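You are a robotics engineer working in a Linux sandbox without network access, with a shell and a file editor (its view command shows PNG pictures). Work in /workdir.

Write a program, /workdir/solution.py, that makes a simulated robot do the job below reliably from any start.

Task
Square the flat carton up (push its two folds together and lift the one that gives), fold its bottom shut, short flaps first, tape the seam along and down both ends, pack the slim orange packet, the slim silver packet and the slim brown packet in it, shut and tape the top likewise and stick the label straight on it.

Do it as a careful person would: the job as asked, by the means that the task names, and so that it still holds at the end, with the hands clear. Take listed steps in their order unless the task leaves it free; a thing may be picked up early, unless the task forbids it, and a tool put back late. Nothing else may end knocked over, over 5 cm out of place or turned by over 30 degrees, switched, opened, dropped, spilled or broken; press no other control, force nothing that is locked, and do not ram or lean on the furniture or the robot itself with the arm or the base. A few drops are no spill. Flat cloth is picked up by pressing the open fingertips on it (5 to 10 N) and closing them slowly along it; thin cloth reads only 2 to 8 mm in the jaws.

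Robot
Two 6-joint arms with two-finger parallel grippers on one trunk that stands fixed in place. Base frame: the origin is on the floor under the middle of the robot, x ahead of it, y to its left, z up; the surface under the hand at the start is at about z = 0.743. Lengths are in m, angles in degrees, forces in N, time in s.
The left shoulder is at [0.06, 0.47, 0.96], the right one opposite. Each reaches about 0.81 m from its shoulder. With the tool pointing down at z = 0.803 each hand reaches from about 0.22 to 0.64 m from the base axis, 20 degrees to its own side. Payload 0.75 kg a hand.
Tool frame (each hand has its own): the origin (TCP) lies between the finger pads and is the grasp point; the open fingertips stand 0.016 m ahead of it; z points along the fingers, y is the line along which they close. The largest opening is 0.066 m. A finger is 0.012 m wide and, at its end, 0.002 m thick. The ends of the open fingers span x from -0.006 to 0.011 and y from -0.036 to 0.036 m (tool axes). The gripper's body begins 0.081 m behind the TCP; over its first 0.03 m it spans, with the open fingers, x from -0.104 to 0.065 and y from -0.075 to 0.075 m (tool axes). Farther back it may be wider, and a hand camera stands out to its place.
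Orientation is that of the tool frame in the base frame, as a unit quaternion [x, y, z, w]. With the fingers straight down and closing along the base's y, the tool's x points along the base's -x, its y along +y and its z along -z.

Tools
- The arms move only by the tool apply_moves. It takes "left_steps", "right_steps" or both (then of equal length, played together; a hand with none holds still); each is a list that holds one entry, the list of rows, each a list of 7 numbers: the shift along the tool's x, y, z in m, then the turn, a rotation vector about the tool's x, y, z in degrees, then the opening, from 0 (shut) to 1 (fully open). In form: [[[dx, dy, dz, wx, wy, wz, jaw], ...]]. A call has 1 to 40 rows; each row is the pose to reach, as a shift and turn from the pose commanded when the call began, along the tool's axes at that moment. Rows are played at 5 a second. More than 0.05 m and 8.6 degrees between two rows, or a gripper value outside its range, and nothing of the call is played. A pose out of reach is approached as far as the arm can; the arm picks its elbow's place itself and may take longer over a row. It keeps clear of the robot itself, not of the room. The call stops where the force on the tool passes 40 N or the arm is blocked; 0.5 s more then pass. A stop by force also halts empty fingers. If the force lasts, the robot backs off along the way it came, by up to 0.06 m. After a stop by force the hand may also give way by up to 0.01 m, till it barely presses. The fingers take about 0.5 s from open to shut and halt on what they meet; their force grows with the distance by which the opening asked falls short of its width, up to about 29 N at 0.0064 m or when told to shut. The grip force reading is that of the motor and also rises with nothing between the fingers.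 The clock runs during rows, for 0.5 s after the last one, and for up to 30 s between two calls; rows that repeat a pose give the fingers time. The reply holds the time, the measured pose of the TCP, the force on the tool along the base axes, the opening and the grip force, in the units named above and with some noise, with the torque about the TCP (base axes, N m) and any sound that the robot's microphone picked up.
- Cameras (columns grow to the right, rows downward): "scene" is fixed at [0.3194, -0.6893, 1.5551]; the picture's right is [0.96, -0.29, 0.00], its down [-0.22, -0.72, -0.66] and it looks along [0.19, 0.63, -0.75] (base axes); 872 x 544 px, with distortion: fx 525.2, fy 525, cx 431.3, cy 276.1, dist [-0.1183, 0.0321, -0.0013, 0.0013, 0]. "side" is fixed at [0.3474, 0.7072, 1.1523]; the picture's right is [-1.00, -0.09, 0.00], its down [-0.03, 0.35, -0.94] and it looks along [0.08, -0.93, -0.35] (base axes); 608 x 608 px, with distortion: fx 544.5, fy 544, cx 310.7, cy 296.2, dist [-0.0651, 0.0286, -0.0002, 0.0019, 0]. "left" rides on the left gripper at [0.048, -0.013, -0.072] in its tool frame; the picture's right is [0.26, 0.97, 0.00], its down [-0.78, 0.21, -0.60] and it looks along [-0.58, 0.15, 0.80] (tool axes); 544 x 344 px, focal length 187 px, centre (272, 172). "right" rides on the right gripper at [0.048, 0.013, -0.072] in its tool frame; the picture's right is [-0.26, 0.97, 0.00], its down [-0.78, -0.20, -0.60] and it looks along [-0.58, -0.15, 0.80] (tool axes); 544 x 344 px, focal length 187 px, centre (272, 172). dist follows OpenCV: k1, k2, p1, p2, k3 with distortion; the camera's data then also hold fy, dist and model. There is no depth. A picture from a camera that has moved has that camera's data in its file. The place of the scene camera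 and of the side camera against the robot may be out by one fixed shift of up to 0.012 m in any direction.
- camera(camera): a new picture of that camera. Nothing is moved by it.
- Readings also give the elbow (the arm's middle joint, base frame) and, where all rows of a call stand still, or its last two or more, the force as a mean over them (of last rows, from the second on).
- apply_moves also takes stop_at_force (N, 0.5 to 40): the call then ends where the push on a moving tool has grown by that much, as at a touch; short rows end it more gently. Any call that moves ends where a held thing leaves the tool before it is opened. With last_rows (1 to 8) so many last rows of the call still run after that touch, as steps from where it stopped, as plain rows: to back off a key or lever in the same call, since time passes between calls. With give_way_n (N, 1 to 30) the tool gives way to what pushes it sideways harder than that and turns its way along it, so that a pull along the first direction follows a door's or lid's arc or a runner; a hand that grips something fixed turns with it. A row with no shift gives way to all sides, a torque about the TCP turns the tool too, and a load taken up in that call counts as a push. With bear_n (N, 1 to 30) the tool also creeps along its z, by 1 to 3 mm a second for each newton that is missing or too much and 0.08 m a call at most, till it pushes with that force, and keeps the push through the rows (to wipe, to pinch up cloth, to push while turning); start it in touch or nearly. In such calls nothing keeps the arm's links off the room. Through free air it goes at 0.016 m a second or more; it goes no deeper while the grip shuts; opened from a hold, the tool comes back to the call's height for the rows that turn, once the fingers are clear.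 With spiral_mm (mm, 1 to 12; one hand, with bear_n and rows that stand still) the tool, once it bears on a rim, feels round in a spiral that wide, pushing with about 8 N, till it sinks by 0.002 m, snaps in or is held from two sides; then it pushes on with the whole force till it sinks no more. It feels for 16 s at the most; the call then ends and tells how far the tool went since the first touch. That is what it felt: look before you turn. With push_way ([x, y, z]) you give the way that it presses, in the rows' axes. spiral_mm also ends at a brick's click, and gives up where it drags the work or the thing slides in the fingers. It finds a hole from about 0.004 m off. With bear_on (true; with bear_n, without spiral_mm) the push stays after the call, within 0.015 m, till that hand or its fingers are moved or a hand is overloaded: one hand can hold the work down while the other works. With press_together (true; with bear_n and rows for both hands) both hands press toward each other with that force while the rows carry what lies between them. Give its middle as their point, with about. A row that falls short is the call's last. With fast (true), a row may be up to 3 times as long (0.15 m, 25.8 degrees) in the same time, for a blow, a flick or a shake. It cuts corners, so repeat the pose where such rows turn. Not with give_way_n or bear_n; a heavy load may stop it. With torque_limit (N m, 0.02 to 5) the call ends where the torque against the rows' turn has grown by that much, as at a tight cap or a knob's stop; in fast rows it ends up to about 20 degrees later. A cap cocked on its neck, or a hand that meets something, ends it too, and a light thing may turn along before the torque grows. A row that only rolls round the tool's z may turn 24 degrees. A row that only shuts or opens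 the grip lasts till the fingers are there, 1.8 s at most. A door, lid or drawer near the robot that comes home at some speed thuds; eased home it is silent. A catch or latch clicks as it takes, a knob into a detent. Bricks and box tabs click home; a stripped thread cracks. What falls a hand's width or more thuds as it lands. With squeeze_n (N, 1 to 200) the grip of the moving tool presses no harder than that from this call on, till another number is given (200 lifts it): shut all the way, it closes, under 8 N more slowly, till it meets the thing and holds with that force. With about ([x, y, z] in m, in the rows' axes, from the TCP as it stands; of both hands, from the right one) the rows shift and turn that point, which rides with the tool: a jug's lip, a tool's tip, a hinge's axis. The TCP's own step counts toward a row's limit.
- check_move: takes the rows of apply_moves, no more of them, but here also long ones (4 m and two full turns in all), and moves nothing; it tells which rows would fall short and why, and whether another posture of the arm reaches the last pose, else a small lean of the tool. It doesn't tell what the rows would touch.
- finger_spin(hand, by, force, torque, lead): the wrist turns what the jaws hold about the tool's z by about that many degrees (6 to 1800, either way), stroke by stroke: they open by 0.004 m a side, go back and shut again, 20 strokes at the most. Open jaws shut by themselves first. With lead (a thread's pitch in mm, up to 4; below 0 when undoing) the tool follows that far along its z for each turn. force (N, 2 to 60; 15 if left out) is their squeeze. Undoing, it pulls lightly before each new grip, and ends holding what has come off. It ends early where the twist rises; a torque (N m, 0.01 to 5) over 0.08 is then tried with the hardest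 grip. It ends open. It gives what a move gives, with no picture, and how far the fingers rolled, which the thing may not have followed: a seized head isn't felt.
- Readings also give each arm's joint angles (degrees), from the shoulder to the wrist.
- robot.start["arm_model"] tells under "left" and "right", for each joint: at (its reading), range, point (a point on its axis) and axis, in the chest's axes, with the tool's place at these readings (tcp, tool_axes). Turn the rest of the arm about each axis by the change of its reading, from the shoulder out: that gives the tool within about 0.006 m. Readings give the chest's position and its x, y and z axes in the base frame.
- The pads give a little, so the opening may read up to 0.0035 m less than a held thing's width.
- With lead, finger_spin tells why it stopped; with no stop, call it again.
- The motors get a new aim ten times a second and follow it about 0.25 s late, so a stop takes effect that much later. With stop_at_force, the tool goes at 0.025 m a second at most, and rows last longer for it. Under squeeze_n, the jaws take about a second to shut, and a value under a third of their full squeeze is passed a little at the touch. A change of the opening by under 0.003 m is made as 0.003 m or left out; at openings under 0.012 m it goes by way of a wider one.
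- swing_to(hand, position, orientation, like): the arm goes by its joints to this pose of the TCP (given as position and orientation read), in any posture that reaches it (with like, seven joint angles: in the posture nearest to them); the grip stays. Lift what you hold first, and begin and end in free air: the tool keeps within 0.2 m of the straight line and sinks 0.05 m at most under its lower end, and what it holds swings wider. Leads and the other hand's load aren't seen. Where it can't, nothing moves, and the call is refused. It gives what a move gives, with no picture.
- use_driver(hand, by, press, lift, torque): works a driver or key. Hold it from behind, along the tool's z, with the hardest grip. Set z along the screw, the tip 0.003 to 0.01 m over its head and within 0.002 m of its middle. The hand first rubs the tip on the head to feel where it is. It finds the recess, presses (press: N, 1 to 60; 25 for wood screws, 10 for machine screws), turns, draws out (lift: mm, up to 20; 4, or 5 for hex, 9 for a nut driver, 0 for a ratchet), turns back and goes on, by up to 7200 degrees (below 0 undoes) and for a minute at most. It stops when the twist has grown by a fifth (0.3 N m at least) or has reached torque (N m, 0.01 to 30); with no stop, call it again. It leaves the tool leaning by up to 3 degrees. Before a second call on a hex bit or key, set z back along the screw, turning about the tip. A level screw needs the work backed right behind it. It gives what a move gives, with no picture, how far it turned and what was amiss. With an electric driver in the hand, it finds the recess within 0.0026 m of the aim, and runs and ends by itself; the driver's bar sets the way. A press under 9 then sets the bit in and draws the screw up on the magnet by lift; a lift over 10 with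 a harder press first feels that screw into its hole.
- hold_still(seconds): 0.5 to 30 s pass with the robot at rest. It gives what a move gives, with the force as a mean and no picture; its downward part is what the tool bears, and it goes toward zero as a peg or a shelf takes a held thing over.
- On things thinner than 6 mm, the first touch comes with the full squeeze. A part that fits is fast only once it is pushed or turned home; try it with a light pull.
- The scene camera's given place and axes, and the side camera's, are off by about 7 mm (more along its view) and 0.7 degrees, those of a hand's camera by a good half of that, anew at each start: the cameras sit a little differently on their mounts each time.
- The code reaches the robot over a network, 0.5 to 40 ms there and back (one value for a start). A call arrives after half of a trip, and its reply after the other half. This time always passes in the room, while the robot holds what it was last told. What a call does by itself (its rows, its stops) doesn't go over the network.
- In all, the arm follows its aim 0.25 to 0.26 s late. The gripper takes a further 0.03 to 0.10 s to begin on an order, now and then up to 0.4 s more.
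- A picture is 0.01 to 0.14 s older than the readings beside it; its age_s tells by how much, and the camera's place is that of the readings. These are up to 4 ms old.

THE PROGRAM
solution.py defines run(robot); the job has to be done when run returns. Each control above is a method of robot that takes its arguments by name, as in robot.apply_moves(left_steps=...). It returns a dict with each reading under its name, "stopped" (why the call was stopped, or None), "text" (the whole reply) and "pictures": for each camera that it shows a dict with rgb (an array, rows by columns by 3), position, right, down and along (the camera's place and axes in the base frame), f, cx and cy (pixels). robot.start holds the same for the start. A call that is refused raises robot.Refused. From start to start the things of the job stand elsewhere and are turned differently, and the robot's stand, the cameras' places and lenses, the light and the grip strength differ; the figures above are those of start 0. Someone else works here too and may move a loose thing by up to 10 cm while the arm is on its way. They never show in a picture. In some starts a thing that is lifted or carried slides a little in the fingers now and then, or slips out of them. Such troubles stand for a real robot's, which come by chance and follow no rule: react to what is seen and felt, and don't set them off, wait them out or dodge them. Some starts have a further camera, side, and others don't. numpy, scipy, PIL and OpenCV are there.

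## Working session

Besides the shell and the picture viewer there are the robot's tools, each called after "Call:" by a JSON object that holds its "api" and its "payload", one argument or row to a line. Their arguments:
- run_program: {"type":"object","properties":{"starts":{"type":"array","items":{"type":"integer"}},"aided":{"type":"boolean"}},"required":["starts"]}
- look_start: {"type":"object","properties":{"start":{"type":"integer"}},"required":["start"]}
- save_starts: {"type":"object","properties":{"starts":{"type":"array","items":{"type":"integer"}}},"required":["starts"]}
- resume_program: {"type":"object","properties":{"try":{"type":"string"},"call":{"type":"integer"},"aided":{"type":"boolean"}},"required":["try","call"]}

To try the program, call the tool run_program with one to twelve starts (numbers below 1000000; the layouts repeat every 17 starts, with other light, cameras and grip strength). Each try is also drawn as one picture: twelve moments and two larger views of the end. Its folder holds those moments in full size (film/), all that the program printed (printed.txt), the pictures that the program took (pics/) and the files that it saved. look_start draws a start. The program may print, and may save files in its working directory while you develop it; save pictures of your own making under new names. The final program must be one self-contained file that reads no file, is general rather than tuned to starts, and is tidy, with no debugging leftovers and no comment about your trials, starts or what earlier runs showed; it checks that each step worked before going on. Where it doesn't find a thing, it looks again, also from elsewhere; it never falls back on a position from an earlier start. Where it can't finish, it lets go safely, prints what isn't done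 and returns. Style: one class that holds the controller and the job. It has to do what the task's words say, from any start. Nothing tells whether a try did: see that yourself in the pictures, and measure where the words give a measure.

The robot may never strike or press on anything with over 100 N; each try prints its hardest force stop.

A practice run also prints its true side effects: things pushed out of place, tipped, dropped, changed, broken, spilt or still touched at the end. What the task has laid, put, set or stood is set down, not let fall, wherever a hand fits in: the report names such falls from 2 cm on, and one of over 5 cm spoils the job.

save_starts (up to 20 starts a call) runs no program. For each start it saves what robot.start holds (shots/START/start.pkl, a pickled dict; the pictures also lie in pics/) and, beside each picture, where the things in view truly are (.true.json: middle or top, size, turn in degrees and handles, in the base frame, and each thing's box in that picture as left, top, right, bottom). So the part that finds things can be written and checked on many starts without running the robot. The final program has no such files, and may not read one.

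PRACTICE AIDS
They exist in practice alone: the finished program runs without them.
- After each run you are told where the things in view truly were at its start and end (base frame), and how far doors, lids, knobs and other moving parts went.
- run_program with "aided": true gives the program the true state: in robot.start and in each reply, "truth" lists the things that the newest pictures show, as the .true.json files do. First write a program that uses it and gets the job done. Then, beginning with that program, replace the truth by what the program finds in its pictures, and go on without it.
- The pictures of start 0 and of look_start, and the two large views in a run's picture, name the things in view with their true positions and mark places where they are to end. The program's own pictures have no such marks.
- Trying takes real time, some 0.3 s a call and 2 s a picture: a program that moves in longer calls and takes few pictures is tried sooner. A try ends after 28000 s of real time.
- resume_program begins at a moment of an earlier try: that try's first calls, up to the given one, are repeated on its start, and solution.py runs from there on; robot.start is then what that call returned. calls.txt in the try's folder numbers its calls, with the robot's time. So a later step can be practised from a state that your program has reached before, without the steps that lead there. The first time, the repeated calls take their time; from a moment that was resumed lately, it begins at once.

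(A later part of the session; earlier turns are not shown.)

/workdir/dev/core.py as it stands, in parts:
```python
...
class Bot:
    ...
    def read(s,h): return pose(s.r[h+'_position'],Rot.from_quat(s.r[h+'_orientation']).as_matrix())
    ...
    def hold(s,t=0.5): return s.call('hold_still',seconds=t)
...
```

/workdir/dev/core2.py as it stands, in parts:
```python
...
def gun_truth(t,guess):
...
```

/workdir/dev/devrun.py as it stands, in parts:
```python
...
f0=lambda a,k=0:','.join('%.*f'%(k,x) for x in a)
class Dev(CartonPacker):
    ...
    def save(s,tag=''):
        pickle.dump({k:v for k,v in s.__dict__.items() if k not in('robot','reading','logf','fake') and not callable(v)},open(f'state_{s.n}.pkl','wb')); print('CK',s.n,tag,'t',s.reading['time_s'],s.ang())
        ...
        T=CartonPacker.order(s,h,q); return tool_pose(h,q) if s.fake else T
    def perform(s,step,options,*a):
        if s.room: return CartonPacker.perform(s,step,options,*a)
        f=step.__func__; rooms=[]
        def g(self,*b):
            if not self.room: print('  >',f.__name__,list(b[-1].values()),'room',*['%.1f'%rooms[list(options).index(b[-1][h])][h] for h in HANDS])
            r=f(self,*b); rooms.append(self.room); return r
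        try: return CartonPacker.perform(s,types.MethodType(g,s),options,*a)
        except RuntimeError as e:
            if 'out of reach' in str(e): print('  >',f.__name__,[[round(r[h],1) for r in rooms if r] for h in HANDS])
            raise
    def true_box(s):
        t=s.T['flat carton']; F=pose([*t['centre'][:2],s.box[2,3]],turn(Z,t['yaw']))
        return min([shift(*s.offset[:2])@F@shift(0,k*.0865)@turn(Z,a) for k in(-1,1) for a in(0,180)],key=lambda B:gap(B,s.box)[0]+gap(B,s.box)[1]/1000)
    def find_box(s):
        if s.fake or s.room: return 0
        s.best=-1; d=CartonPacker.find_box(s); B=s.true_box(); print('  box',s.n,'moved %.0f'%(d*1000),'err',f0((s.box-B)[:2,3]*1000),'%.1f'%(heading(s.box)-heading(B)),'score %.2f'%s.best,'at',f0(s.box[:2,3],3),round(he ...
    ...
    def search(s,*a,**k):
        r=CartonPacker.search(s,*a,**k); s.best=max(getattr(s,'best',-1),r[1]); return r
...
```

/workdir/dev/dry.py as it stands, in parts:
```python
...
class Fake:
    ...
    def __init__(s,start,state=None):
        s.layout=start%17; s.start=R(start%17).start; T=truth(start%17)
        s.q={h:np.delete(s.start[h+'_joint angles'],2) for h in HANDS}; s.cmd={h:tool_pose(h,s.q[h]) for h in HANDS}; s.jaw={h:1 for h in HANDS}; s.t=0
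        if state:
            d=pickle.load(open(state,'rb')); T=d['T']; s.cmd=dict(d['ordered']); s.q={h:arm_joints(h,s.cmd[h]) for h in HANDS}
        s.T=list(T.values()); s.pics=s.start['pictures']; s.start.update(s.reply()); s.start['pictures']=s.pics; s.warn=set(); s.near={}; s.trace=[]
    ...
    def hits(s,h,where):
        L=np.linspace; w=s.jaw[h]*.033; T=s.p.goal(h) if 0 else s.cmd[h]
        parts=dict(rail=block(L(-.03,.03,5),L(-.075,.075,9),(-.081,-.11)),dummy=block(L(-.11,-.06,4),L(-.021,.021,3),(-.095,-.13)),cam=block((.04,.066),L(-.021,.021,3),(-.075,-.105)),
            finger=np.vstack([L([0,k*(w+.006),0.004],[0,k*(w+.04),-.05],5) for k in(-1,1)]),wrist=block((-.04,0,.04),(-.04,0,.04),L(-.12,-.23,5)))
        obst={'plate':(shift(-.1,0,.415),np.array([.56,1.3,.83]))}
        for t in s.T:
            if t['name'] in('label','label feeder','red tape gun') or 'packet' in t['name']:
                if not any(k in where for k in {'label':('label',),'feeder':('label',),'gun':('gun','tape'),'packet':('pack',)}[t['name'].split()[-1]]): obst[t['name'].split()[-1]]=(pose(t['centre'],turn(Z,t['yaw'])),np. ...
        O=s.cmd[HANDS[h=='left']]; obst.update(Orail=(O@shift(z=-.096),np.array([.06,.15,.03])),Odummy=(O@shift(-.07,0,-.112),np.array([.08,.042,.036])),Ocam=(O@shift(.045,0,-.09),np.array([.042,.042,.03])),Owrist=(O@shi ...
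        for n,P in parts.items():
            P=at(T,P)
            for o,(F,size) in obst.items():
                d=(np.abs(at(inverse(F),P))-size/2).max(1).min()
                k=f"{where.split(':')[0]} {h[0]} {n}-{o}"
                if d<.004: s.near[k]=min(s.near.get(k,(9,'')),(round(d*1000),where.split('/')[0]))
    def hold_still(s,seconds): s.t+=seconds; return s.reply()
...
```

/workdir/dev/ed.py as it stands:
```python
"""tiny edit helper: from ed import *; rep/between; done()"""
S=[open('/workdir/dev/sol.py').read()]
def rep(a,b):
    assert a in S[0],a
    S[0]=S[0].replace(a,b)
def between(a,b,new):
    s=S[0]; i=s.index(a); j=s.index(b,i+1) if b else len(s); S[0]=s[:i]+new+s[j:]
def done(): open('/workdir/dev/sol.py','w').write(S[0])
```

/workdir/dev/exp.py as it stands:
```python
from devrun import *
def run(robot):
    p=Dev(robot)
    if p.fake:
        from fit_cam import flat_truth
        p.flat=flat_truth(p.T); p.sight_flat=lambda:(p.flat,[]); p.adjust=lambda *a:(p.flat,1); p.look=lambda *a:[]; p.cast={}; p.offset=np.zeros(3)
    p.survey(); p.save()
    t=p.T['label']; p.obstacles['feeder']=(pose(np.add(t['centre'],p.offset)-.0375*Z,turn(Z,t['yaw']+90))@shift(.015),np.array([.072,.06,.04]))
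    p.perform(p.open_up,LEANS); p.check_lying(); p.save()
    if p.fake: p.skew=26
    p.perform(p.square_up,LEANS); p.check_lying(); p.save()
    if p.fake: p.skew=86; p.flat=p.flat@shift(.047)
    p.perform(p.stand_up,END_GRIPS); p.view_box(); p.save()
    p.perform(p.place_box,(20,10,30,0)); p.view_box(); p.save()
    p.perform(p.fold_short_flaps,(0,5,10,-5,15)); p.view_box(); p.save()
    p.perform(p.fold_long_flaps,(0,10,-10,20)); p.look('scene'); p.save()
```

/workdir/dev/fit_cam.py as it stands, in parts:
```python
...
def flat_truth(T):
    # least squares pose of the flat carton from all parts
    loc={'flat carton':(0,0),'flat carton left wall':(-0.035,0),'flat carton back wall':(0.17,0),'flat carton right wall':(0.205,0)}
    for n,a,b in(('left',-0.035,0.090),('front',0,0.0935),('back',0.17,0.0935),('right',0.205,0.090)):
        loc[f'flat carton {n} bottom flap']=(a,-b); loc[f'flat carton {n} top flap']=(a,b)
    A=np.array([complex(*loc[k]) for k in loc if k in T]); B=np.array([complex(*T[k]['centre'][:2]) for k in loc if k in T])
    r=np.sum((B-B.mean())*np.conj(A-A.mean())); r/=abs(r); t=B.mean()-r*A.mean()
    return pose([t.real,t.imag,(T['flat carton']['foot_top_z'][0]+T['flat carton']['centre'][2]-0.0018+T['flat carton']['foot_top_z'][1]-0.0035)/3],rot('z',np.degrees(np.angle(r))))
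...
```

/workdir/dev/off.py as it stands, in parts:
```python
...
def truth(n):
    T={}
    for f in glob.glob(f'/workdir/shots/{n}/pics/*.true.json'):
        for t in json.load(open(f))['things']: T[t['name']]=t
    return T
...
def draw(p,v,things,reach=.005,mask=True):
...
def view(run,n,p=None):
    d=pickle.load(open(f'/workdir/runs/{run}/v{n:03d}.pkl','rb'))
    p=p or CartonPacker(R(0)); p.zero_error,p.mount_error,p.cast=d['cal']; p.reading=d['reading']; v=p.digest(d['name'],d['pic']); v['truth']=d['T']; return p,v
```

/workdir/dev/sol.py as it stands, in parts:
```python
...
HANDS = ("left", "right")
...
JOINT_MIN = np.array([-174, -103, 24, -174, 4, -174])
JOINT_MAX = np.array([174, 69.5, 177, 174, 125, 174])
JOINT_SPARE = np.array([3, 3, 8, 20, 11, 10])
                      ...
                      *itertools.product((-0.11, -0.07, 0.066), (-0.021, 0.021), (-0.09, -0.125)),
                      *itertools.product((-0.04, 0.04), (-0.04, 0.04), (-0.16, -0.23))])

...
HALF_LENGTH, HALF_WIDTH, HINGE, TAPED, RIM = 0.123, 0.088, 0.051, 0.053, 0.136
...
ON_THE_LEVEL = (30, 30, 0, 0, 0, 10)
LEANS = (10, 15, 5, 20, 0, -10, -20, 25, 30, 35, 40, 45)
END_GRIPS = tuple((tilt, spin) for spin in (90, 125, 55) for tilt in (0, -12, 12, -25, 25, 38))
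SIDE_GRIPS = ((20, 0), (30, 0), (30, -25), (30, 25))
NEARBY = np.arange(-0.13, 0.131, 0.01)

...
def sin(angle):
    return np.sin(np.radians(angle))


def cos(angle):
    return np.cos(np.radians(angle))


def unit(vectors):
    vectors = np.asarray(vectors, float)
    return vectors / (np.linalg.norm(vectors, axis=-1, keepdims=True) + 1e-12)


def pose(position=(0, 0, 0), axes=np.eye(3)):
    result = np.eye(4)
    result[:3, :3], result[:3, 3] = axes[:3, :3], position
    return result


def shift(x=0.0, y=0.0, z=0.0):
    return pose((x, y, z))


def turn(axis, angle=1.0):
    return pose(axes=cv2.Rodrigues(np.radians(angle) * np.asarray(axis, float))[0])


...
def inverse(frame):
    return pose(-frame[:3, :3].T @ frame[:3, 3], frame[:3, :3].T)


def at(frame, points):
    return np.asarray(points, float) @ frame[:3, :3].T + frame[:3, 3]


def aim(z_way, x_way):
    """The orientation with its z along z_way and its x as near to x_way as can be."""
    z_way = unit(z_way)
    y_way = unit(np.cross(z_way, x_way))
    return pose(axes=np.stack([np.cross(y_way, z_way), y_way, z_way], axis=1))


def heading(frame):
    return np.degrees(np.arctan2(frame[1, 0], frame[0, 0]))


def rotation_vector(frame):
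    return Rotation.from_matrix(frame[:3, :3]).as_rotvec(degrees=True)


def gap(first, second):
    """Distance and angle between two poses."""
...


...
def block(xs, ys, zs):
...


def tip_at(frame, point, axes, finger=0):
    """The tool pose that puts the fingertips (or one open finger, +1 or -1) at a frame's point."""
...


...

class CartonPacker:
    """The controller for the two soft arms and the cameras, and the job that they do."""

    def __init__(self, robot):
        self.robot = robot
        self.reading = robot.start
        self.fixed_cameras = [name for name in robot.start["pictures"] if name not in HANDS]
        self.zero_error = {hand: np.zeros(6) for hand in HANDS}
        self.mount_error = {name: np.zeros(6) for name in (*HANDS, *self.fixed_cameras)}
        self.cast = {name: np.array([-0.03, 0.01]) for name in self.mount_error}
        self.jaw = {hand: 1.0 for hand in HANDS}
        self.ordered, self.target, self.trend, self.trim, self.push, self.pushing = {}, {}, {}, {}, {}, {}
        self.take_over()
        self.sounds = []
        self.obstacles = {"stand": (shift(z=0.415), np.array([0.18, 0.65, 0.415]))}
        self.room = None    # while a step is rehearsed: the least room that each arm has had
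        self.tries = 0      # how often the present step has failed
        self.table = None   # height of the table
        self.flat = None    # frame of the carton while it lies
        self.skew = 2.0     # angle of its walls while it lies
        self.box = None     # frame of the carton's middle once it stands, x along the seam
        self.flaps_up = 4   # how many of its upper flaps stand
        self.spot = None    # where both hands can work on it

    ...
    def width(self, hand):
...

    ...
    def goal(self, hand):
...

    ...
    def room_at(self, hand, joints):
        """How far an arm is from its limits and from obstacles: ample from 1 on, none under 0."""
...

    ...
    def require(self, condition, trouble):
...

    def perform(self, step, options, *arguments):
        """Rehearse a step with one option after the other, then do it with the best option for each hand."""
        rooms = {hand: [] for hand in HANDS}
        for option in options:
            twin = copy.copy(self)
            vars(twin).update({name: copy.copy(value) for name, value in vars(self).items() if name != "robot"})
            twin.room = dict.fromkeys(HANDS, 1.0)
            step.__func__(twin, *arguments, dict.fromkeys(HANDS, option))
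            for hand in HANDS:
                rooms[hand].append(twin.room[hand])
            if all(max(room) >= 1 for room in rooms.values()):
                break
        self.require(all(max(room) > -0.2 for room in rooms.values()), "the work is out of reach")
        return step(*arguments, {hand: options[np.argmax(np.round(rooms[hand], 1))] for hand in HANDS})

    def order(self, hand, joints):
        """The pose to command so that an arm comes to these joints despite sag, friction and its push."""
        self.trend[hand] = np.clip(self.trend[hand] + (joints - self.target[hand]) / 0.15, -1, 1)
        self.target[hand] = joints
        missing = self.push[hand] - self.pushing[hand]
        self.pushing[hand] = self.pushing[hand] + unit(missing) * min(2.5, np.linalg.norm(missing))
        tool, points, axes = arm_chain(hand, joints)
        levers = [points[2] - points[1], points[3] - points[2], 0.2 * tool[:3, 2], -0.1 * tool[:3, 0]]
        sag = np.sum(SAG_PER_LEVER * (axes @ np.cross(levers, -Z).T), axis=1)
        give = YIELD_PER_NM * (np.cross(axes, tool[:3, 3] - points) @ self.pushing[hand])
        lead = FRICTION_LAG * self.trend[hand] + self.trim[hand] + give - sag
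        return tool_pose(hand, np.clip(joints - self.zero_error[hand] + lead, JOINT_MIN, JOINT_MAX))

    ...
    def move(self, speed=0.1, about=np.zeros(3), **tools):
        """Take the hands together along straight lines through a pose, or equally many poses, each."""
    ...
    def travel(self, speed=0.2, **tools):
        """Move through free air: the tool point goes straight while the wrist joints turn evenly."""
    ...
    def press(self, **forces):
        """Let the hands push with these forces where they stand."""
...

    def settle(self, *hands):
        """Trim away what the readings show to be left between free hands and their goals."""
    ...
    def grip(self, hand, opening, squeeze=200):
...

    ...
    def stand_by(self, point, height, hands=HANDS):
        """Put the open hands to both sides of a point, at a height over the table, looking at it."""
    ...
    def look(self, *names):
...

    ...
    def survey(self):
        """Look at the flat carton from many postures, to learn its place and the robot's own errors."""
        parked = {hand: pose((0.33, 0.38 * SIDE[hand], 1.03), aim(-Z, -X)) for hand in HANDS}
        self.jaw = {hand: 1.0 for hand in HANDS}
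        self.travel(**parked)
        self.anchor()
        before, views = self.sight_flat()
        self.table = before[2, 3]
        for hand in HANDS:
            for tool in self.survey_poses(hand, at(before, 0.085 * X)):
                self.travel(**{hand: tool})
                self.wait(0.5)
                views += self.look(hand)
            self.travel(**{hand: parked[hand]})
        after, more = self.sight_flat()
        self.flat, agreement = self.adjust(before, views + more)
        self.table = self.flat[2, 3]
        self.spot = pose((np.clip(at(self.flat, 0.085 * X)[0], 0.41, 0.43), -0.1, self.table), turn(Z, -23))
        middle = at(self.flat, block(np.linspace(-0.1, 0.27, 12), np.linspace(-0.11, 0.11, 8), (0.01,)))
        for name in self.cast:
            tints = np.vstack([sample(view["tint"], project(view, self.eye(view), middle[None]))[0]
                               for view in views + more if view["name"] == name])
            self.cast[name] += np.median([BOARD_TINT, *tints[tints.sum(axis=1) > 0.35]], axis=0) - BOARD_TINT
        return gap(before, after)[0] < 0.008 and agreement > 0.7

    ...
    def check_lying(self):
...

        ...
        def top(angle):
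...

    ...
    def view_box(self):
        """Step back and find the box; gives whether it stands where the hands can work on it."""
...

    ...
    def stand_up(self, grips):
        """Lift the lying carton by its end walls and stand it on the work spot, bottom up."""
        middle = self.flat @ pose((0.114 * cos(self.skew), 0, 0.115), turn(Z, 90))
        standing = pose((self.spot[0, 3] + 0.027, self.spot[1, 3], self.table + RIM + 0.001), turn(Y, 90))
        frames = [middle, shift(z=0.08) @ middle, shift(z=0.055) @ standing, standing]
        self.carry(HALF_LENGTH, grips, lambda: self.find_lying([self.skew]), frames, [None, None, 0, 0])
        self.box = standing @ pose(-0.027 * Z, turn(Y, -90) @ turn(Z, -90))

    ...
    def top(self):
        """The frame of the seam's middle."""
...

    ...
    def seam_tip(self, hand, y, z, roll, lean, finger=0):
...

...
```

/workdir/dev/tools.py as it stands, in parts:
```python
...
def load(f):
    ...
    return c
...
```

```bash
cd /workdir/dev; python3 - <<'E'
from ed import *
between("END_GRIPS =","SIDE_GRIPS","END_GRIPS = tuple((tilt, spin) for spin in (270, 300, 240) for tilt in (0, 12, -12, 25, -25, -38))\n")
rep("frames, [None, None, 0, 0])","frames, [None, None, 12, 12])")
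done()
d=open('devrun.py').read()
d=d.replace("[[round(r[h],1) for r in rooms if r] for h in HANDS]","[max(round(r[h],1) for r in rooms if r) for h in HANDS]")
open('devrun.py','w').write(d)
E
ROOM=2 OMP_NUM_THREADS=1 python3 dry.py | sed 's/| open_up.*stand_up//; s/| place_box.*//'
```

```text
0 | ok | 267  [(12, 270), (0, 270)] room 1.0 1.0 
1 | ok | 266  [(0, 270), (12, 270)] room 1.0 1.0 
2 | ok | 263  [(-12, 270), (0, 270)] room 1.0 1.0 
3 | ok | 277  [(25, 270), (0, 270)] room 1.0 1.0 
4 | ok | 273  [(0, 270), (12, 270)] room 1.0 1.0 
5 | ok | 267  [(0, 270), (0, 270)] room 1.0 1.0 
6 | ok | 256  [(0, 270), (0, 270)] room 1.0 1.0 
7 | ok | 262  [(12, 270), (0, 270)] room 1.0 1.0 
8 | ok | 262  [(0, 270), (0, 270)] room 1.0 1.0 
9 | ok | 260  [(0, 270), (0, 270)] room 1.0 1.0 
10 | ok | 263  [(0, 270), (0, 270)] room 1.0 1.0 
11 | ok | 261  [(0, 270), (0, 270)] room 1.0 1.0 
12 | ok | 265  [(-25, 270), (0, 270)] room 1.0 1.0 
13 | ok | 272  [(0, 270), (0, 270)] room 1.0 1.0 
14 | the work is out of reach['perform:374', 'require:360'] | 137 | open_up [5, 45] room 0.8 0.5 | square_up [0.6, -99]
15 | ok | 255  [(0, 270), (0, 270)] room 1.0 1.0 
16 | ok | 273  [(12, 270), (0, 270)] room 1.0 1.0 

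fold_short_flaps r rail-Orail 841 - 0:2 1:2 2:2 3:2 4:2 5:2 6:2 7:2
fold_short_flaps l rail-Orail 841 - 0:3 1:3 2:3 3:3 4:3 5:3 6:3 7:3
fold_long_flaps l rail-Orail 873 - 0:2 1:2 2:2 3:2 4:2 5:2 6:2 7:2
fold_long_flaps l finger-Ofinger 875 - 0:-5 1:-5 2:-5 3:-5 4:-5 5:-5 6:-5 7:-5
open_up l finger-packet 683 - 7:1
square_up l finger-packet 719 - 7:1
```

```bash
cd /workdir/dev; cat > t1.py <<'E'
from off import *
def disc(x,y,r,zs): return np.array([(x+r*cos(a),y+r*sin(a),z) for a in range(0,360,10) for z in zs])
GUN=[(block((-.153,-.022),(-.029,-.007),(.014,.044)),'red'),(disc(.036,.009,.054,(.005,.053)),'tape'),(disc(.036,.009,.038,(.054,)),'red')]
ims=[]
for run in('040_start2','040_start12'):
  c=[]
  for f in sorted(glob.glob(f'../runs/{run}/v*.pkl')):
    d=pickle.load(open(f,'rb')); t=d['T'].get('red tape gun')
    if t and d['name']=='right':
        r=np.array(t['centre'])-d['pic']['position']; c.append((np.linalg.norm(r)+(unit(r)@d['pic']['along']<.75),int(f[-7:-4])))
  p,v=view(run,min(c)[1]); off=pickle.load(open(sorted(glob.glob(f'../runs/{run}/state*'))[0],'rb'))['offset']; t=v['truth']['red tape gun']; print(min(c),t)
  G=pose(np.array([*t['centre'][:2],t['foot_top_z'][0]])+off,turn(Z,t['yaw'])); ims.append(cv2.resize(draw(p,v,[(GUN,G)],mask=False),None,fx=1.5,fy=1.5))
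cv2.imwrite('../v/m.png',np.vstack(ims))
E
python3 t1.py
```

```text
(np.float64(0.4326174869327406), 61) {'name': 'red tape gun', 'centre': [0.521, -0.495, 0.763], 'size': [0.307, 0.125, 0.058], 'yaw': 13.0, 'tilt': 0, 'foot_top_z': [0.734, 0.792], 'handles': [[0.434, -0.533, 0.763]]}
(np.float64(0.5018225782086733), 51) {'name': 'red tape gun', 'centre': [0.574, -0.424, 0.773], 'size': [0.307, 0.125, 0.058], 'yaw': 10.0, 'tilt': 0, 'foot_top_z': [0.744, 0.802], 'handles': [[0.485, -0.458, 0.773]]}
```

View /workdir/v/m.png

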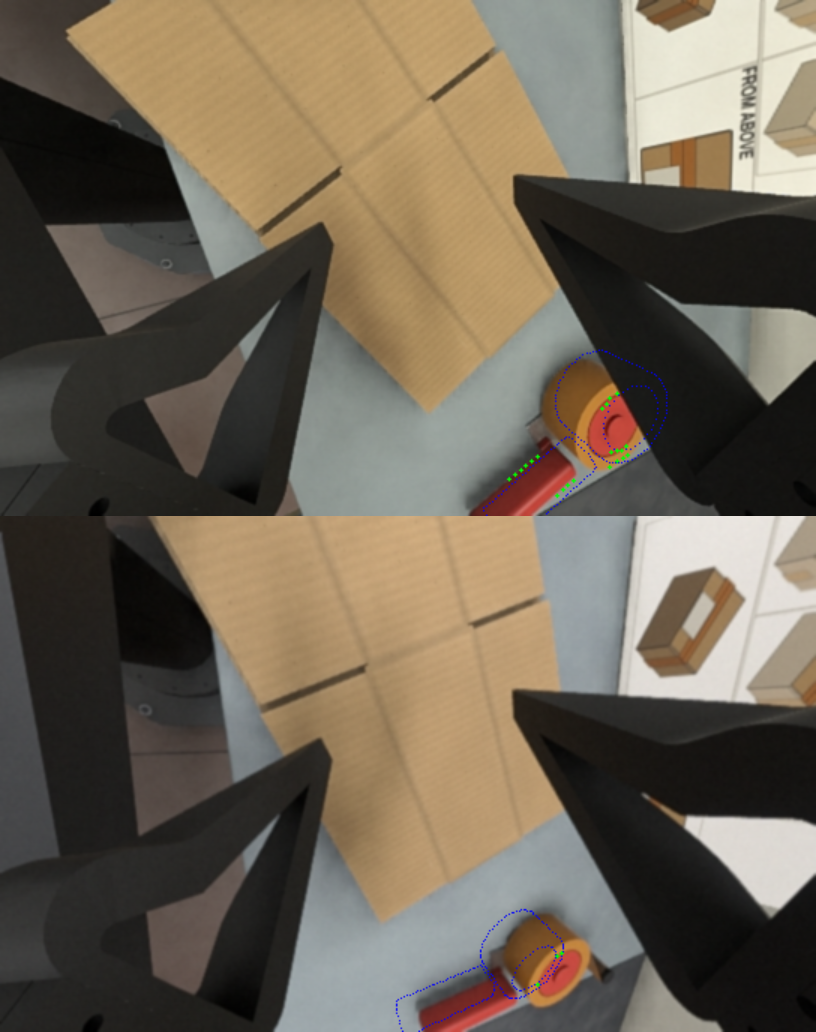

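```bash
cd /workdir/dev; python3 - <<'E'
from ed import *
rep('''

class CartonPacker:''','''

def disc(x, y, radius, zs):
    return np.array([(x + radius * cos(angle), y + radius * sin(angle), z) for angle in range(0, 360, 10) for z in zs])


# The tape gun's frame lies where the fingers take its handle, x toward its nose, z up while it lies on the table.
GUN = [(block((-0.094, 0.035), (-0.0095, 0.0095), (-0.009, 0.021)), "red"),
       (disc(0.094, 0.027, 0.054, (-0.018, 0.03)), "tape"), (disc(0.094, 0.027, 0.038, (0.031,)), "red")]
GUN_HEIGHT, GUN_SAG = 0.023, 50
ROLLER = np.array([0.1995, -0.0325, 0.006])


class CartonPacker:''')
rep("0.41, 0.43), -0.1, self.table), turn(Z, -23))","0.41, 0.425), -0.08, self.table), turn(Z, -25))")
rep('''        self.spot = None ''','''        self.gun = None     # where the tape gun belongs
        self.hold = None    # the right tool in the gun's frame, while it holds the gun
        self.spot = None ''')
S[0]+='''        self.flaps_up = 0

    # ------------------------------------------------------------ the tape

    def find_gun(self, reach):
        """Find the tape gun on the table, within reach of where it was; gives how far it moved."""
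        if self.room:
            return 0.0
        views, known, shifts = self.look("right", "scene"), self.gun, np.arange(-reach, reach, 0.008)
        frame, score = self.search(GUN, known, views, shifts, shifts, range(-48, 49, 6), 0.007)
        self.require(score > 0.25, "the tape gun isn't in sight")
        self.gun = self.fit(GUN, frame, views, ON_THE_LEVEL, (0.01, 0.005, 0.003))[0]
        return gap(known, self.gun)[0]

    def measure_hold(self):
        """See how the gun hangs in the fingers."""
        if self.room:
            return
        self.require(self.width("right") > 0.012, "the tape gun slipped from the fingers")
        views, gun = self.look(*HANDS, "scene"), self.tool("right") @ inverse(self.hold)
        gun, support = max((self.fit(GUN, gun @ turn(Y, sag), views, (10, 1, 6, 2, 12, 3), (0.012, 0.006, 0.003))
                            for sag in (0, -8, 8, -18)), key=lambda found: found[1])
        self.require(support > 20, "the tape gun hangs amiss")
        self.hold = inverse(gun) @ self.tool("right")

    def gun_grasp(self, twist):
        return self.gun @ turn(Z, twist["right"]) @ aim((sin(10), 0, -cos(10)), X)

    def gun_aloft(self, twist):
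        return pose((0.42, -0.42, self.table + 0.33), aim(-Z, self.gun_grasp(twist)[:3, 0]))

    def take_gun(self, twist):
        """Take the gun by its handle; as it is lifted it sinks nose down till its handle lies against the hand."""
        self.jaw["right"] = 0.8
        self.travel(right=shift(z=0.13) @ self.gun_grasp(twist))
        self.require(self.find_gun(0.13) < 0.015, "the tape gun was moved")
        self.move(right=self.gun_grasp(twist))
        self.settle("right")
        self.grip("right", 0)
        self.require(0.015 < self.width("right") < 0.028, "the fingers missed the gun's handle")
        self.hold = aim((sin(GUN_SAG), 0, -cos(GUN_SAG)), X)
        self.push["right"] = 3 * Z
        self.travel(speed=0.1, right=self.gun_aloft(twist))
        self.measure_hold()

    def put_gun_back(self, twist):
        self.travel(right=shift(z=0.05) @ self.gun_aloft(twist))
        self.travel(speed=0.08, right=self.gun_grasp(twist))
        self.press(right=0 * Z)
        self.grip("right", 0.05)
        self.hold = None
        self.move(right=shift(z=0.15) @ self.gun_grasp(twist))

    def gun_at(self, x, z, pitch):
        """The tool pose that has the gun's roller at a point in the seam's plane."""
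        return self.top() @ pose((x, 0, z), aim(-Y, (cos(pitch), 0, -sin(pitch)))) @ pose(-ROLLER) @ self.hold

    def roll(self, *stations):
        """Lead the roller through stations: x, z, the gun's pitch, and the push along x and z."""
        for x, z, pitch, ahead, up in stations:
            self.push["right"] = (3 + up) * Z + ahead * self.box[:3, 0]
            self.move(speed=0.08, about=at(inverse(self.hold), ROLLER), right=[self.gun_at(x, z, pitch)] * 3)

    def tape_seam(self, pitch):
        """Run one strip up the far wall, along the seam and down the near wall, and cut it."""
        low = pitch["right"]
        self.travel(right=shift(y=-0.1) @ self.gun_at(0.17, 0, 80))
        self.roll((0.16, -0.045, 80, 0, 0))
        self.measure_hold()
        self.roll((0.135, -0.045, 80, 0, 0), (0.11, -0.045, 80, -6, 0), (0.125, -0.01, 80, -3, 1),
                  (0.13, 0.016, 80, 0, 1), (0.11, 0.016, 80, 0, 0), (0.1, 0.014, 80, 0, -4), (0.05, 0.014, 80, 0, -4))
        self.push["left"] = 0 * Z
        self.move(left=[self.seam_tip("left", 0.035, 0.02, 0, 35, 1)] * 4)
        self.jaw["left"] = 0.0
        self.move(left=self.seam_tip("left", 0.065, 0.02, 40, 35))
        self.push["left"] = -10 * Z
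        self.move(left=[self.seam_tip("left", 0.065, 0.002, 40, 35)] * 4)
        self.roll((-0.1, 0.014, 50, 0, -4), (-0.125, 0.014, 45, 0, -4), (-0.13, 0.016, 30, 0, 0),
                  (-0.142, 0.01, low + 3, 0, 0), (-0.14, 0, low, 0, 0), (-0.13, 0, low, 4, 0),
                  *((-0.125, z, low, 7, 0) for z in (0, -0.01, -0.02, -0.035)))
        self.roll(*((-0.118, -0.025, tilt, 7, 0) for tilt in (32, 42, 52)), (-0.23, -0.02, 50, 0, 0))
        self.travel(right=shift(0, -0.16, 0.08) @ self.goal("right"))

    def let_go_of_seam(self):
        self.press(left=0 * Z)
        self.move(left=shift(z=0.05) @ self.goal("left"))

    # ------------------------------------------------------------ the packets

    def pack(self, colour, option):
        """Take a packet by its sides and lay it lengthwise in the middle of the box."""
        spin, lean = option["left"]

        def grasp(frame, up):
            return tip_at(frame, (0, 0, 0.008 + up), aim((sin(lean), 0, -cos(lean)), -X))

        self.jaw["left"] = 1.0
        self.travel(left=grasp(self.packets[colour] @ turn(Z, spin), 0.2))
        self.move(left=grasp(self.packets[colour] @ turn(Z, spin), 0.09))
        self.require(self.find_packet(colour) < 0.015, f"the {colour} packet was moved")
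        packet = self.packets[colour] @ turn(Z, spin)
        self.move(left=grasp(packet, 0.025))
        self.settle("left")
        self.move(speed=0.05, left=grasp(packet, 0))
        self.grip("left", 0, 9)
        self.require(0.04 < self.width("left") < 0.06, f"the fingers missed the {colour} packet")
        self.move(left=grasp(packet, 0.2))
        self.travel(left=grasp(self.floor() @ shift(-0.06), 0.2))
        self.find_box()
        self.move(left=[grasp(self.floor() @ shift(-0.03), 0.18), grasp(self.floor(), 0.09), grasp(self.floor(), 0.035)])
        self.settle("left")
        self.move(speed=0.05, left=grasp(self.floor(), 0.01))
        self.require(self.width("left") > 0.04, f"the {colour} packet slipped from the fingers")
        self.grip("left", 0.058)
        self.move(left=[grasp(self.floor(), 0.09), grasp(self.floor() @ shift(-0.05), 0.2)])

    def floor(self):
        return self.box @ shift(z=0.0075 - TAPED)

    def shove(self, side, spin):
        """Push the packet in the middle of the box against a long wall, to make room for the next."""
        def tool(y, z):
            return tip_at(self.floor(), (0.02 * cos(spin["right"]), side * y, z),
                          turn(X, side * y * 500) @ turn(Z, spin["right"]) @ aim(-Z, X))

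        self.jaw["right"] = 0.0
        self.travel(right=tool(-0.03, 0.22))
        self.move(right=tool(-0.03, 0.04))
        self.move(speed=0.05, right=[tool(-0.03, 0.012), tool(0, 0.012), tool(0.03, 0.012), tool(0.02, 0.04)])
        self.move(right=tool(0.02, 0.22))

    # ------------------------------------------------------------ the label

    def label_tip(self, frame, x, z, tilt):
        return tip_at(frame, (x, 0, z), aim((cos(tilt), 0, -sin(tilt)), -Y))

    def dab(self, frame, x, y):
        """Press the shut right fingertips on a point."""
        def tool(z):
            return tip_at(frame, (x, y, z), turn(X, 25) @ aim(-Z, -Y))

        self.push["right"] = 0 * Z
        self.move(right=[shift(z=0.02) @ self.goal("right")] * 2)
        self.travel(right=tool(0.03))
        self.move(speed=0.06, right=tool(0))
        self.press(right=-5 * Z)

    def stick_label(self, tilt):
        """Peel the label off the feeder by its free end, lay it lengthwise on a top flap and press it down."""
        tilt, place = tilt["left"], self.box @ shift(0, -0.04, TAPED)
        self.jaw = {"left": 0.45, "right": 0.0}
        self.travel(left=self.label_tip(self.label, -0.09, 0.07, tilt + 15))
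        self.require(self.find_label() < 0.015, "the label was moved")
        self.move(left=self.label_tip(self.label, -0.075, 0, tilt))
        self.move(speed=0.05, left=self.label_tip(self.label, -0.04, 0, tilt))
        self.grip("left", 0)
        self.move(speed=0.05, left=[self.label_tip(self.label, -0.04, z, tilt - 5) for z in (0.015, 0.14)])
        self.travel(left=self.label_tip(place, -0.027, 0.1, tilt - 5))
        self.move(speed=0.05, left=[self.label_tip(place, x, z, tilt + more) for x, z, more in
                                    ((-0.027, 0.048, -5), (-0.032, 0.035, -4), (-0.037, 0.02, -2), (-0.04, 0.006, 2))])
        self.dab(place, 0.03, 0)
        self.jaw["left"] = 0.2
        self.move(left=[self.label_tip(place, -0.04, 0.012, tilt + 2)] * 2)
        self.move(speed=0.05, left=self.label_tip(place, -0.09, 0.015, tilt + 2))
        self.move(left=self.label_tip(place, -0.17, 0.07, tilt + 10))
        for x, y in ((0, 0), (-0.025, 0), (-0.047, 0.024), (-0.047, -0.024), (0.047, -0.024), (0.047, 0.024)):
            self.dab(place, x, y)
'''
rep("NEARBY =","TWISTS = (-4, 0, 4, -8, 8, -12, 12)\nPACKET_GRIPS = tuple(itertools.product((0, 180), (20, 24, 28)))\nNEARBY =")
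done()
d=open('devrun.py').read()
d+='''    def true_on_table(s,name,z=0,spin=0):
        t=s.T[name]; return pose([*np.add(t['centre'],s.offset)[:2],s.table+z],turn(Z,t['yaw']+spin))
    def true_gun(s): return s.true_on_table('red tape gun',.023)@shift(-.058,-.018)
    def find_gun(s,reach):
        if s.room: return 0
        if s.fake: s.gun=s.true_gun(); return 0
        s.best=-1; d=CartonPacker.find_gun(s,reach); E=inverse(s.true_gun())@s.gun; print('  gun',s.n,'moved %.0f'%(d*1000),'err',f0(E[:2,3]*1000),'%.1f'%heading(E),'score %.2f'%s.best); return d
    def fit(s,*a,**k):
        r=CartonPacker.fit(s,*a,**k); s.support=max(r[1],getattr(s,'support',0)); return r
    def held_gun(s):
        from core2 import gun_truth
        g=shift(-.058,-.018,.023); return pose(s.offset)@gun_truth(s.T['red tape gun'],s.tool('right')@inverse(s.hold))@g
    def measure_hold(s):
        if s.room or s.fake: return
        s.support=0; CartonPacker.measure_hold(s); G=s.held_gun(); M=s.tool('right')@inverse(s.hold)
        print('  hold',s.n,f0(s.hold[:3,3]*1000),'sag %.0f'%np.degrees(np.arctan2(s.hold[0,2],-s.hold[2,2])),'roller err',f0((at(inverse(G)@M,ROLLER)-ROLLER)*1000),'rot',f0(rotation_vector(inverse(G)@M),1),'n',s.support)
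    def roll(s,*st):
        for x in st:
            CartonPacker.roll(s,x)
            if not(s.room or s.fake): print('    roller',x,f0(at(inverse(s.true_box()@shift(z=HINGE))@s.held_gun(),ROLLER)*1000),file=logf)
    def find_packet(s,c):
        if s.room: return 0
        s.look('left'); old=s.packets.get(c); s.packets[c]=P=s.true_on_table(f'slim {c} packet'); return 0 if old is None else gap(old,P)[0]
    def find_label(s):
        if s.room: return 0
        s.look('left','scene'); old=getattr(s,'label',None); s.label=s.true_on_table('label',.075,90); s.obstacles['feeder']=(s.label@shift(.015,0,-.0375),np.array([.072,.06,.04])); return 0 if old is None else gap(old,s.label)[0]
'''
open('devrun.py','w').write(d)
E
cat > exp.py <<'E'
from devrun import *
def seal(p):
    p.perform(p.fold_short_flaps,(0,5,10,-5,15)); p.view_box(); p.save()
    p.perform(p.fold_long_flaps,(0,10,-10,20)); p.stand_by(p.box[:3,3],.28,['right']); p.find_box(); p.save()
    p.travel(right=pose((.42,-.42,p.table+.28),aim(-Z,-X))); p.find_gun(.25)
    p.perform(p.take_gun,TWISTS); p.save(); p.perform(p.tape_seam,(12,16,20,24)); p.perform(p.put_gun_back,TWISTS); p.let_go_of_seam(); p.view_box(); p.save()
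def run(robot):
    p=Dev(robot)
    if p.fake:
        from fit_cam import flat_truth
        p.flat=flat_truth(p.T); p.sight_flat=lambda:(p.flat,[]); p.adjust=lambda *a:(p.flat,1); p.look=lambda *a:[]; p.cast={}; p.offset=np.zeros(3)
    p.survey(); p.travel(left=pose((.42,.24,p.table+.28),aim(-Z,-X))); p.find_label(); p.gun=pose((.45,-.45,p.table+GUN_HEIGHT),turn(Z,10)); p.packets={}; p.save()
    p.perform(p.open_up,LEANS); p.check_lying(); p.save()
    if p.fake: p.skew=26
    p.perform(p.square_up,LEANS); p.check_lying(); p.save()
    if p.fake: p.skew=86; p.flat=p.flat@shift(.047)
    p.perform(p.stand_up,END_GRIPS); p.view_box(); p.save()
    p.perform(p.place_box,(20,10,30,0)); p.view_box(); p.save()
    seal(p)
    p.perform(p.turn_over,SIDE_GRIPS); p.view_box(); p.save()
    for c,side in(('orange',1),('silver',-1),('brown',0)):
        p.travel(left=pose((.38,.24,p.table+.28),aim(-Z,-X))); p.find_packet(c)
        p.perform(p.pack,PACKET_GRIPS,c); p.view_box()
        if side: p.perform(p.shove,(0,180),side); p.view_box()
        p.save()
    seal(p)
    p.travel(left=pose((.42,.24,p.table+.28),aim(-Z,-X))); p.find_label()
    p.perform(p.stick_label,(20,25,30)); p.view_box(); p.save()
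E
python3 - <<'E'
import json,glob,pickle
from off import *
G={}
for n in range(17):
    T=truth(n)
    if 'red tape gun' in T: G[n]=T['red tape gun']
for f in glob.glob('/workdir/runs/0[34]*/state*.pkl'):
    T=pickle.load(open(f,'rb'))['T']; n=int(f.split('start')[1].split('/')[0])%17
    if 'red tape gun' in T: G.setdefault(n,T['red tape gun'])
print({n:(G[n]['centre'][:2],G[n]['yaw']) for n in sorted(G)})
E
```

```text
{0: ([0.467, -0.564], 5.0), 2: ([0.521, -0.495], 13.0), 3: ([0.568, -0.507], -4.0), 7: ([0.483, -0.419], 14.0), 10: ([0.5, -0.41], -3.0), 12: ([0.574, -0.424], 10.0), 13: ([0.527, -0.461], 20.0)}
```

```bash
cd /workdir/dev; python3 - <<'E'
d=open('dry.py').read()
d=d.replace("        if state:\n","""        for f in sorted(glob.glob('/workdir/runs/*/state_[67]?.pkl')):
            if int(f.split('start')[1].split('/')[0])%17==s.layout and int(f.split('/')[3][:3])>=37: T={**pickle.load(open(f,'rb'))['T'],**T}
        c=T['flat carton']['centre']; T.setdefault('red tape gun',dict(name='red tape gun',centre=[.52,c[1]-.43,c[2]+.027],yaw=10,size=[.307,.125,.058]))
        if state:
""")
d=d.replace("        O=s.cmd[","""        if 'gun' in obst: G=obst['gun'][0]; obst['gun']=(G@shift(.036,.009),np.array([.1,.1,.058])); obst['handle']=(G@shift(-.087,-.018),np.array([.13,.02,.03]))
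        O=s.cmd[""")
d=d.replace("'packet':('pack',)}","'packet':('pack','label','shove')}")
open('dry.py','w').write(d)
E
OMP_NUM_THREADS=1 python3 dry.py 0 2 3 7 12 13
```

```text
0 | the fingers missed the gun's handle['perform:390', 'take_gun:932', 'require:375'] | 285; 2 | the fingers missed the gun's handle['perform:390', 'take_gun:932', 'require:375'] | 281; 3 | the fingers missed the gun's handle['perform:390', 'take_gun:932', 'require:375'] | 296; 7 | the fingers missed the gun's handle['perform:390', 'take_gun:932', 'require:375'] | 281; 12 | the fingers missed the gun's handle['perform:390', 'take_gun:932', 'require:375'] | 284; 13 | the fingers missed the gun's handle['perform:390', 'take_gun:932', 'require:375'] | 290; 
fold_short_flaps r rail-Orail 856 - 0:2 2:2 3:2 7:2 12:2 13:2
fold_short_flaps l rail-Orail 856 - 0:3 2:3 3:3 7:3 12:3 13:3
fold_long_flaps l rail-Orail 888 - 0:2 2:2 3:2 7:2 12:2 13:2
fold_long_flaps l finger-Ofinger 890 - 0:-5 2:-5 3:-5 7:-5 12:-5 13:-5
open_up l finger-packet 698 - 7:1
square_up l finger-packet 734 - 7:1
stand_up r dummy-gun 800 - 7:-1
carry r dummy-gun 792 - 7:-1
open_up r finger-gun 698 - 13:-11
stand_up r rail-gun 800 - 13:-4
```

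```bash
cd /workdir/dev; python3 - <<'E'
from ed import *
rep("(0.114 * cos(self.skew), 0, 0.115)","(0.127 * cos(self.skew), 0, 0.128)")
rep("self.spot[0, 3] + 0.027,","self.spot[0, 3] + 0.04,")
rep("standing @ pose(-0.027 * Z,","standing @ pose(-0.04 * Z,")
rep("frames, [None, None, 12, 12])","frames, [None, None, 20, 20])")
done()
d=open('devrun.py').read()
d+='''    def require(s,c,t):
        if not(s.fake and 'fingers' in t): CartonPacker.require(s,c,t)
'''
open('devrun.py','w').write(d)
d=open('dry.py').read()
d=d.replace("if d<.004:","if d<(.004 if o[0]!='O' else -.006 if o=='Ofinger' else 0):")
open('dry.py','w').write(d)
E
OMP_NUM_THREADS=1 python3 dry.py 0 2 3 7 12 13
```

```text
0 | the work is out of reach['perform:389', 'require:375'] | 518 | pack [-99, 1.0]
2 | ok | 754 | tape_seam [12, 20] room 0.2 1.0 | stick_label [25, 20] room 0.3 1.0 | stick_label:1046 left jump | tape_seam:967 left jump
3 | ok | 752 | tape_seam [12, 20] room 0.4 1.0 | tape_seam:967 left jump
7 | the work is out of reach['perform:389', 'require:375'] | 363 | turn_over [-0.2, 1.0] | tape_seam:967 left jump
12 | ok | 758 | tape_seam [12, 20] room 0.2 1.0 | tape_seam:967 left jump
13 | ok | 760 | tape_seam [12, 20] room 0.3 1.0 | stick_label [20, 20] room 0.4 1.0 | tape_seam:967 left jump

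pack l finger-label 994 - 3:-8 12:-6
pack l finger-feeder 996 - 3:-7 12:-6
open_up l finger-packet 698 - 7:1
square_up l finger-packet 734 - 7:1
open_up r finger-gun 698 - 13:-11
stand_up r rail-gun 800 - 13:-5
```

```bash
cd /workdir/dev; python3 - <<'E'
from ed import *
rep("                      *itertools.product((-0.04, 0.04), (-0.04, 0.04), (-0.16, -0.23))])","                      *itertools.product((-0.035, 0.035), (-0.035, 0.035), (-0.16, -0.23)),\n                      *((0, side * y, z) for side in (-1, 1) for y, z in ((0.055, -0.02), (0.073, -0.05)))])")
rep("0.065, 0.02, 40, 35)","0.065, 0.02, 32, 22)"); rep("0.065, 0.002, 40, 35)","0.065, 0.002, 32, 22)")
between("    def perform(","    def order(",'''    def rehearse(self, step, options, *arguments):
        """Go through a step in thought with each option; gives the best for each hand, and the room they leave."""
        rooms = {hand: [] for hand in HANDS}
        for option in options:
            twin = copy.copy(self)
            vars(twin).update({name: copy.copy(value) for name, value in vars(self).items() if name != "robot"})
            twin.room = dict.fromkeys(HANDS, 1.0)
            step.__func__(twin, *arguments, dict.fromkeys(HANDS, option))
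            for hand in HANDS:
                rooms[hand].append(round(twin.room[hand], 1))
            if all(max(room) >= 1 for room in rooms.values()):
                break
        return {hand: options[np.argmax(rooms[hand])] for hand in HANDS}, min(map(max, rooms.values()))

    def perform(self, step, options, *arguments):
        choice, room = self.rehearse(step, options, *arguments)
        self.require(room > -0.25, "the work is out of reach")
        step(*arguments, choice)

''')
rep('''    def floor(self):''','''    def rake(self, colour, lean):
        """Draw a packet toward the robot with the open fingers, clear of the label feeder."""
        packet = self.packets[colour] @ turn(Z, 90)
        packet = packet @ turn(Z, 180 * (packet[0, 0] < 0))

        def tool(x, z):
            return tip_at(packet, (x, 0, z), aim((sin(lean["left"]), 0, -cos(lean["left"])), X))

        self.jaw["left"] = 1.0
        self.travel(left=tool(-0.02, 0.13))
        self.move(speed=0.06, left=[tool(0.03, 0.04), tool(0.042, 0.025), tool(0.042, 0.006), tool(-0.035, 0.006)])
        self.move(left=[tool(-0.025, 0.03), tool(-0.04, 0.13)])
        self.packets[colour] = pose(-0.07 * packet[:3, 0]) @ self.packets[colour]

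    def floor(self):''')
done()
d=open('devrun.py').read()
i=d.index("    def perform(s,"); j=d.index("    def true_box(")
d=d[:i]+'''    def rehearse(s,step,options,*a):
        f=step.__func__; twins=[]
        def g(self,*b): self.why={}; f(self,*b); twins.append(self)
        c,r=CartonPacker.rehearse(s,types.MethodType(g,s),options,*a); T={h:twins[list(options).index(c[h])] for h in HANDS}
        print('  >',f.__name__,*a,list(c.values()),*[T[h].why[h] for h in HANDS if T[h].room[h]<.5],'room',*['%.1f'%T[h].room[h] for h in HANDS]); return c,r
    def blame(s,h,t):
        s.why[h]='%s@%s %s'%(h[0],[f.lineno for f in traceback.extract_stack() if f.filename.endswith('sol.py') and f.name not in('move','travel','solve','play','press','settle','grip')][-1],t)
    def solve(s,h,T):
        old=s.room and s.room[h]; q=CartonPacker.solve(s,h,T)
        if s.room and s.room[h]<old: s.blame(h,'far')
        return q
    def play(s,paths,**k):
        old=s.room and dict(s.room); CartonPacker.play(s,paths,**k)
        for h in paths if s.room else []:
            if s.room[h]<min(old[h],.5):
                q=min(paths[h],key=lambda q:s.room_at(h,q)); m=np.minimum(q-s.zero_error[h]-JOINT_MIN,JOINT_MAX-q+s.zero_error[h])/JOINT_SPARE
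                s.blame(h,'jump' if s.room_at(h,q)>s.room[h]+1e-6 else f'q{m.argmin()+1}' if m.min()<s.room[h]+1e-6 else 'obst')
'''+d[j:]
open('devrun.py','w').write(d)
e=open('exp.py').read()
e=e.replace("        p.perform(p.pack,","""        if p.rehearse(p.pack,PACKET_GRIPS,c)[1]<.2:
            p.perform(p.rake,(25,35,15),c)
            if p.fake: p.T[f'slim {c} packet']['centre'][:2]=p.packets[c][:2,3]
            p.travel(left=pose((.38,.24,p.table+.28),aim(-Z,-X))); p.find_packet(c)
        p.perform(p.pack,""")
open('exp.py','w').write(e)
E
sed -i "s/'packet':('pack',/'packet':('rake','pack',/" dry.py; OMP_NUM_THREADS=1 python3 dry.py
```

```text
0 | ok | 793 | pack brown [(0, 20), (0, 20)] l@995 far room -99.0 1.0 | stick_label [20, 20] l@1063 q6 room 0.3 1.0
1 | ok | 770 | pack brown [(0, 24), (0, 20)] l@1001 obst room -0.5 1.0 | stick_label:1065 left jump
2 | ok | 753 | stick_label [25, 20] l@1068 q4 room 0.3 1.0 | stick_label:1065 left jump
3 | ok | 769 | pack brown [(0, 24), (0, 20)] l@1001 obst room -1.3 1.0
4 | ok | 785 | pack brown [(180, 28), (0, 20)] l@1001 obst room -0.3 1.0
5 | ok | 760; 6 | the work is out of reach['perform:394', 'require:376'] | 356 | turn_over [(30, -25), (30, 25)] l@796 obst room -0.9 1.0
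7 | ok | 769 | turn_over [(20, 0), (30, 25)] l@798 obst room -0.2 1.0 | pack brown [(0, 28), (0, 20)] l@1001 obst room -0.3 1.0
8 | ok | 780 | pack brown [(0, 28), (0, 20)] l@1001 obst room 0.1 1.0 | stick_label:1065 left jump
9 | ok | 771 | turn_over [(20, 0), (30, 25)] l@798 obst room -0.2 1.0 | pack brown [(0, 24), (0, 20)] l@1001 obst room -0.5 1.0
10 | ok | 775 | pack brown [(180, 24), (0, 20)] l@1001 obst room -0.5 1.0
11 | ok | 762 | turn_over [(30, -25), (30, 25)] l@798 obst room 0.1 1.0 | pack brown [(0, 20), (0, 20)] l@1001 obst room -0.4 1.0 | stick_label:1065 left jump
12 | ok | 775 | pack brown [(0, 20), (0, 20)] l@1004 obst room -0.9 1.0
13 | ok | 759 | stick_label [20, 20] l@1075 obst room 0.4 1.0
14 | the work is out of reach['perform:394', 'require:376'] | 138 | square_up [5, 10] r@737 far room 0.6 -99.0
15 | ok | 745 | stick_label:1065 left jump
16 | ok | 761 | stick_label [20, 20] l@1075 obst room 0.3 1.0

open_up l finger-packet 703 - 7:1
square_up l finger-packet 739 - 7:1
turn_over l dummy-label 813 - 7:1 9:-5
turn_over l cam-feeder 813 - 9:2
open_up r finger-gun 703 - 13:-11
stand_up r rail-gun 805 - 13:-5
stick_label l rail-plate 1075 - 16:4
```

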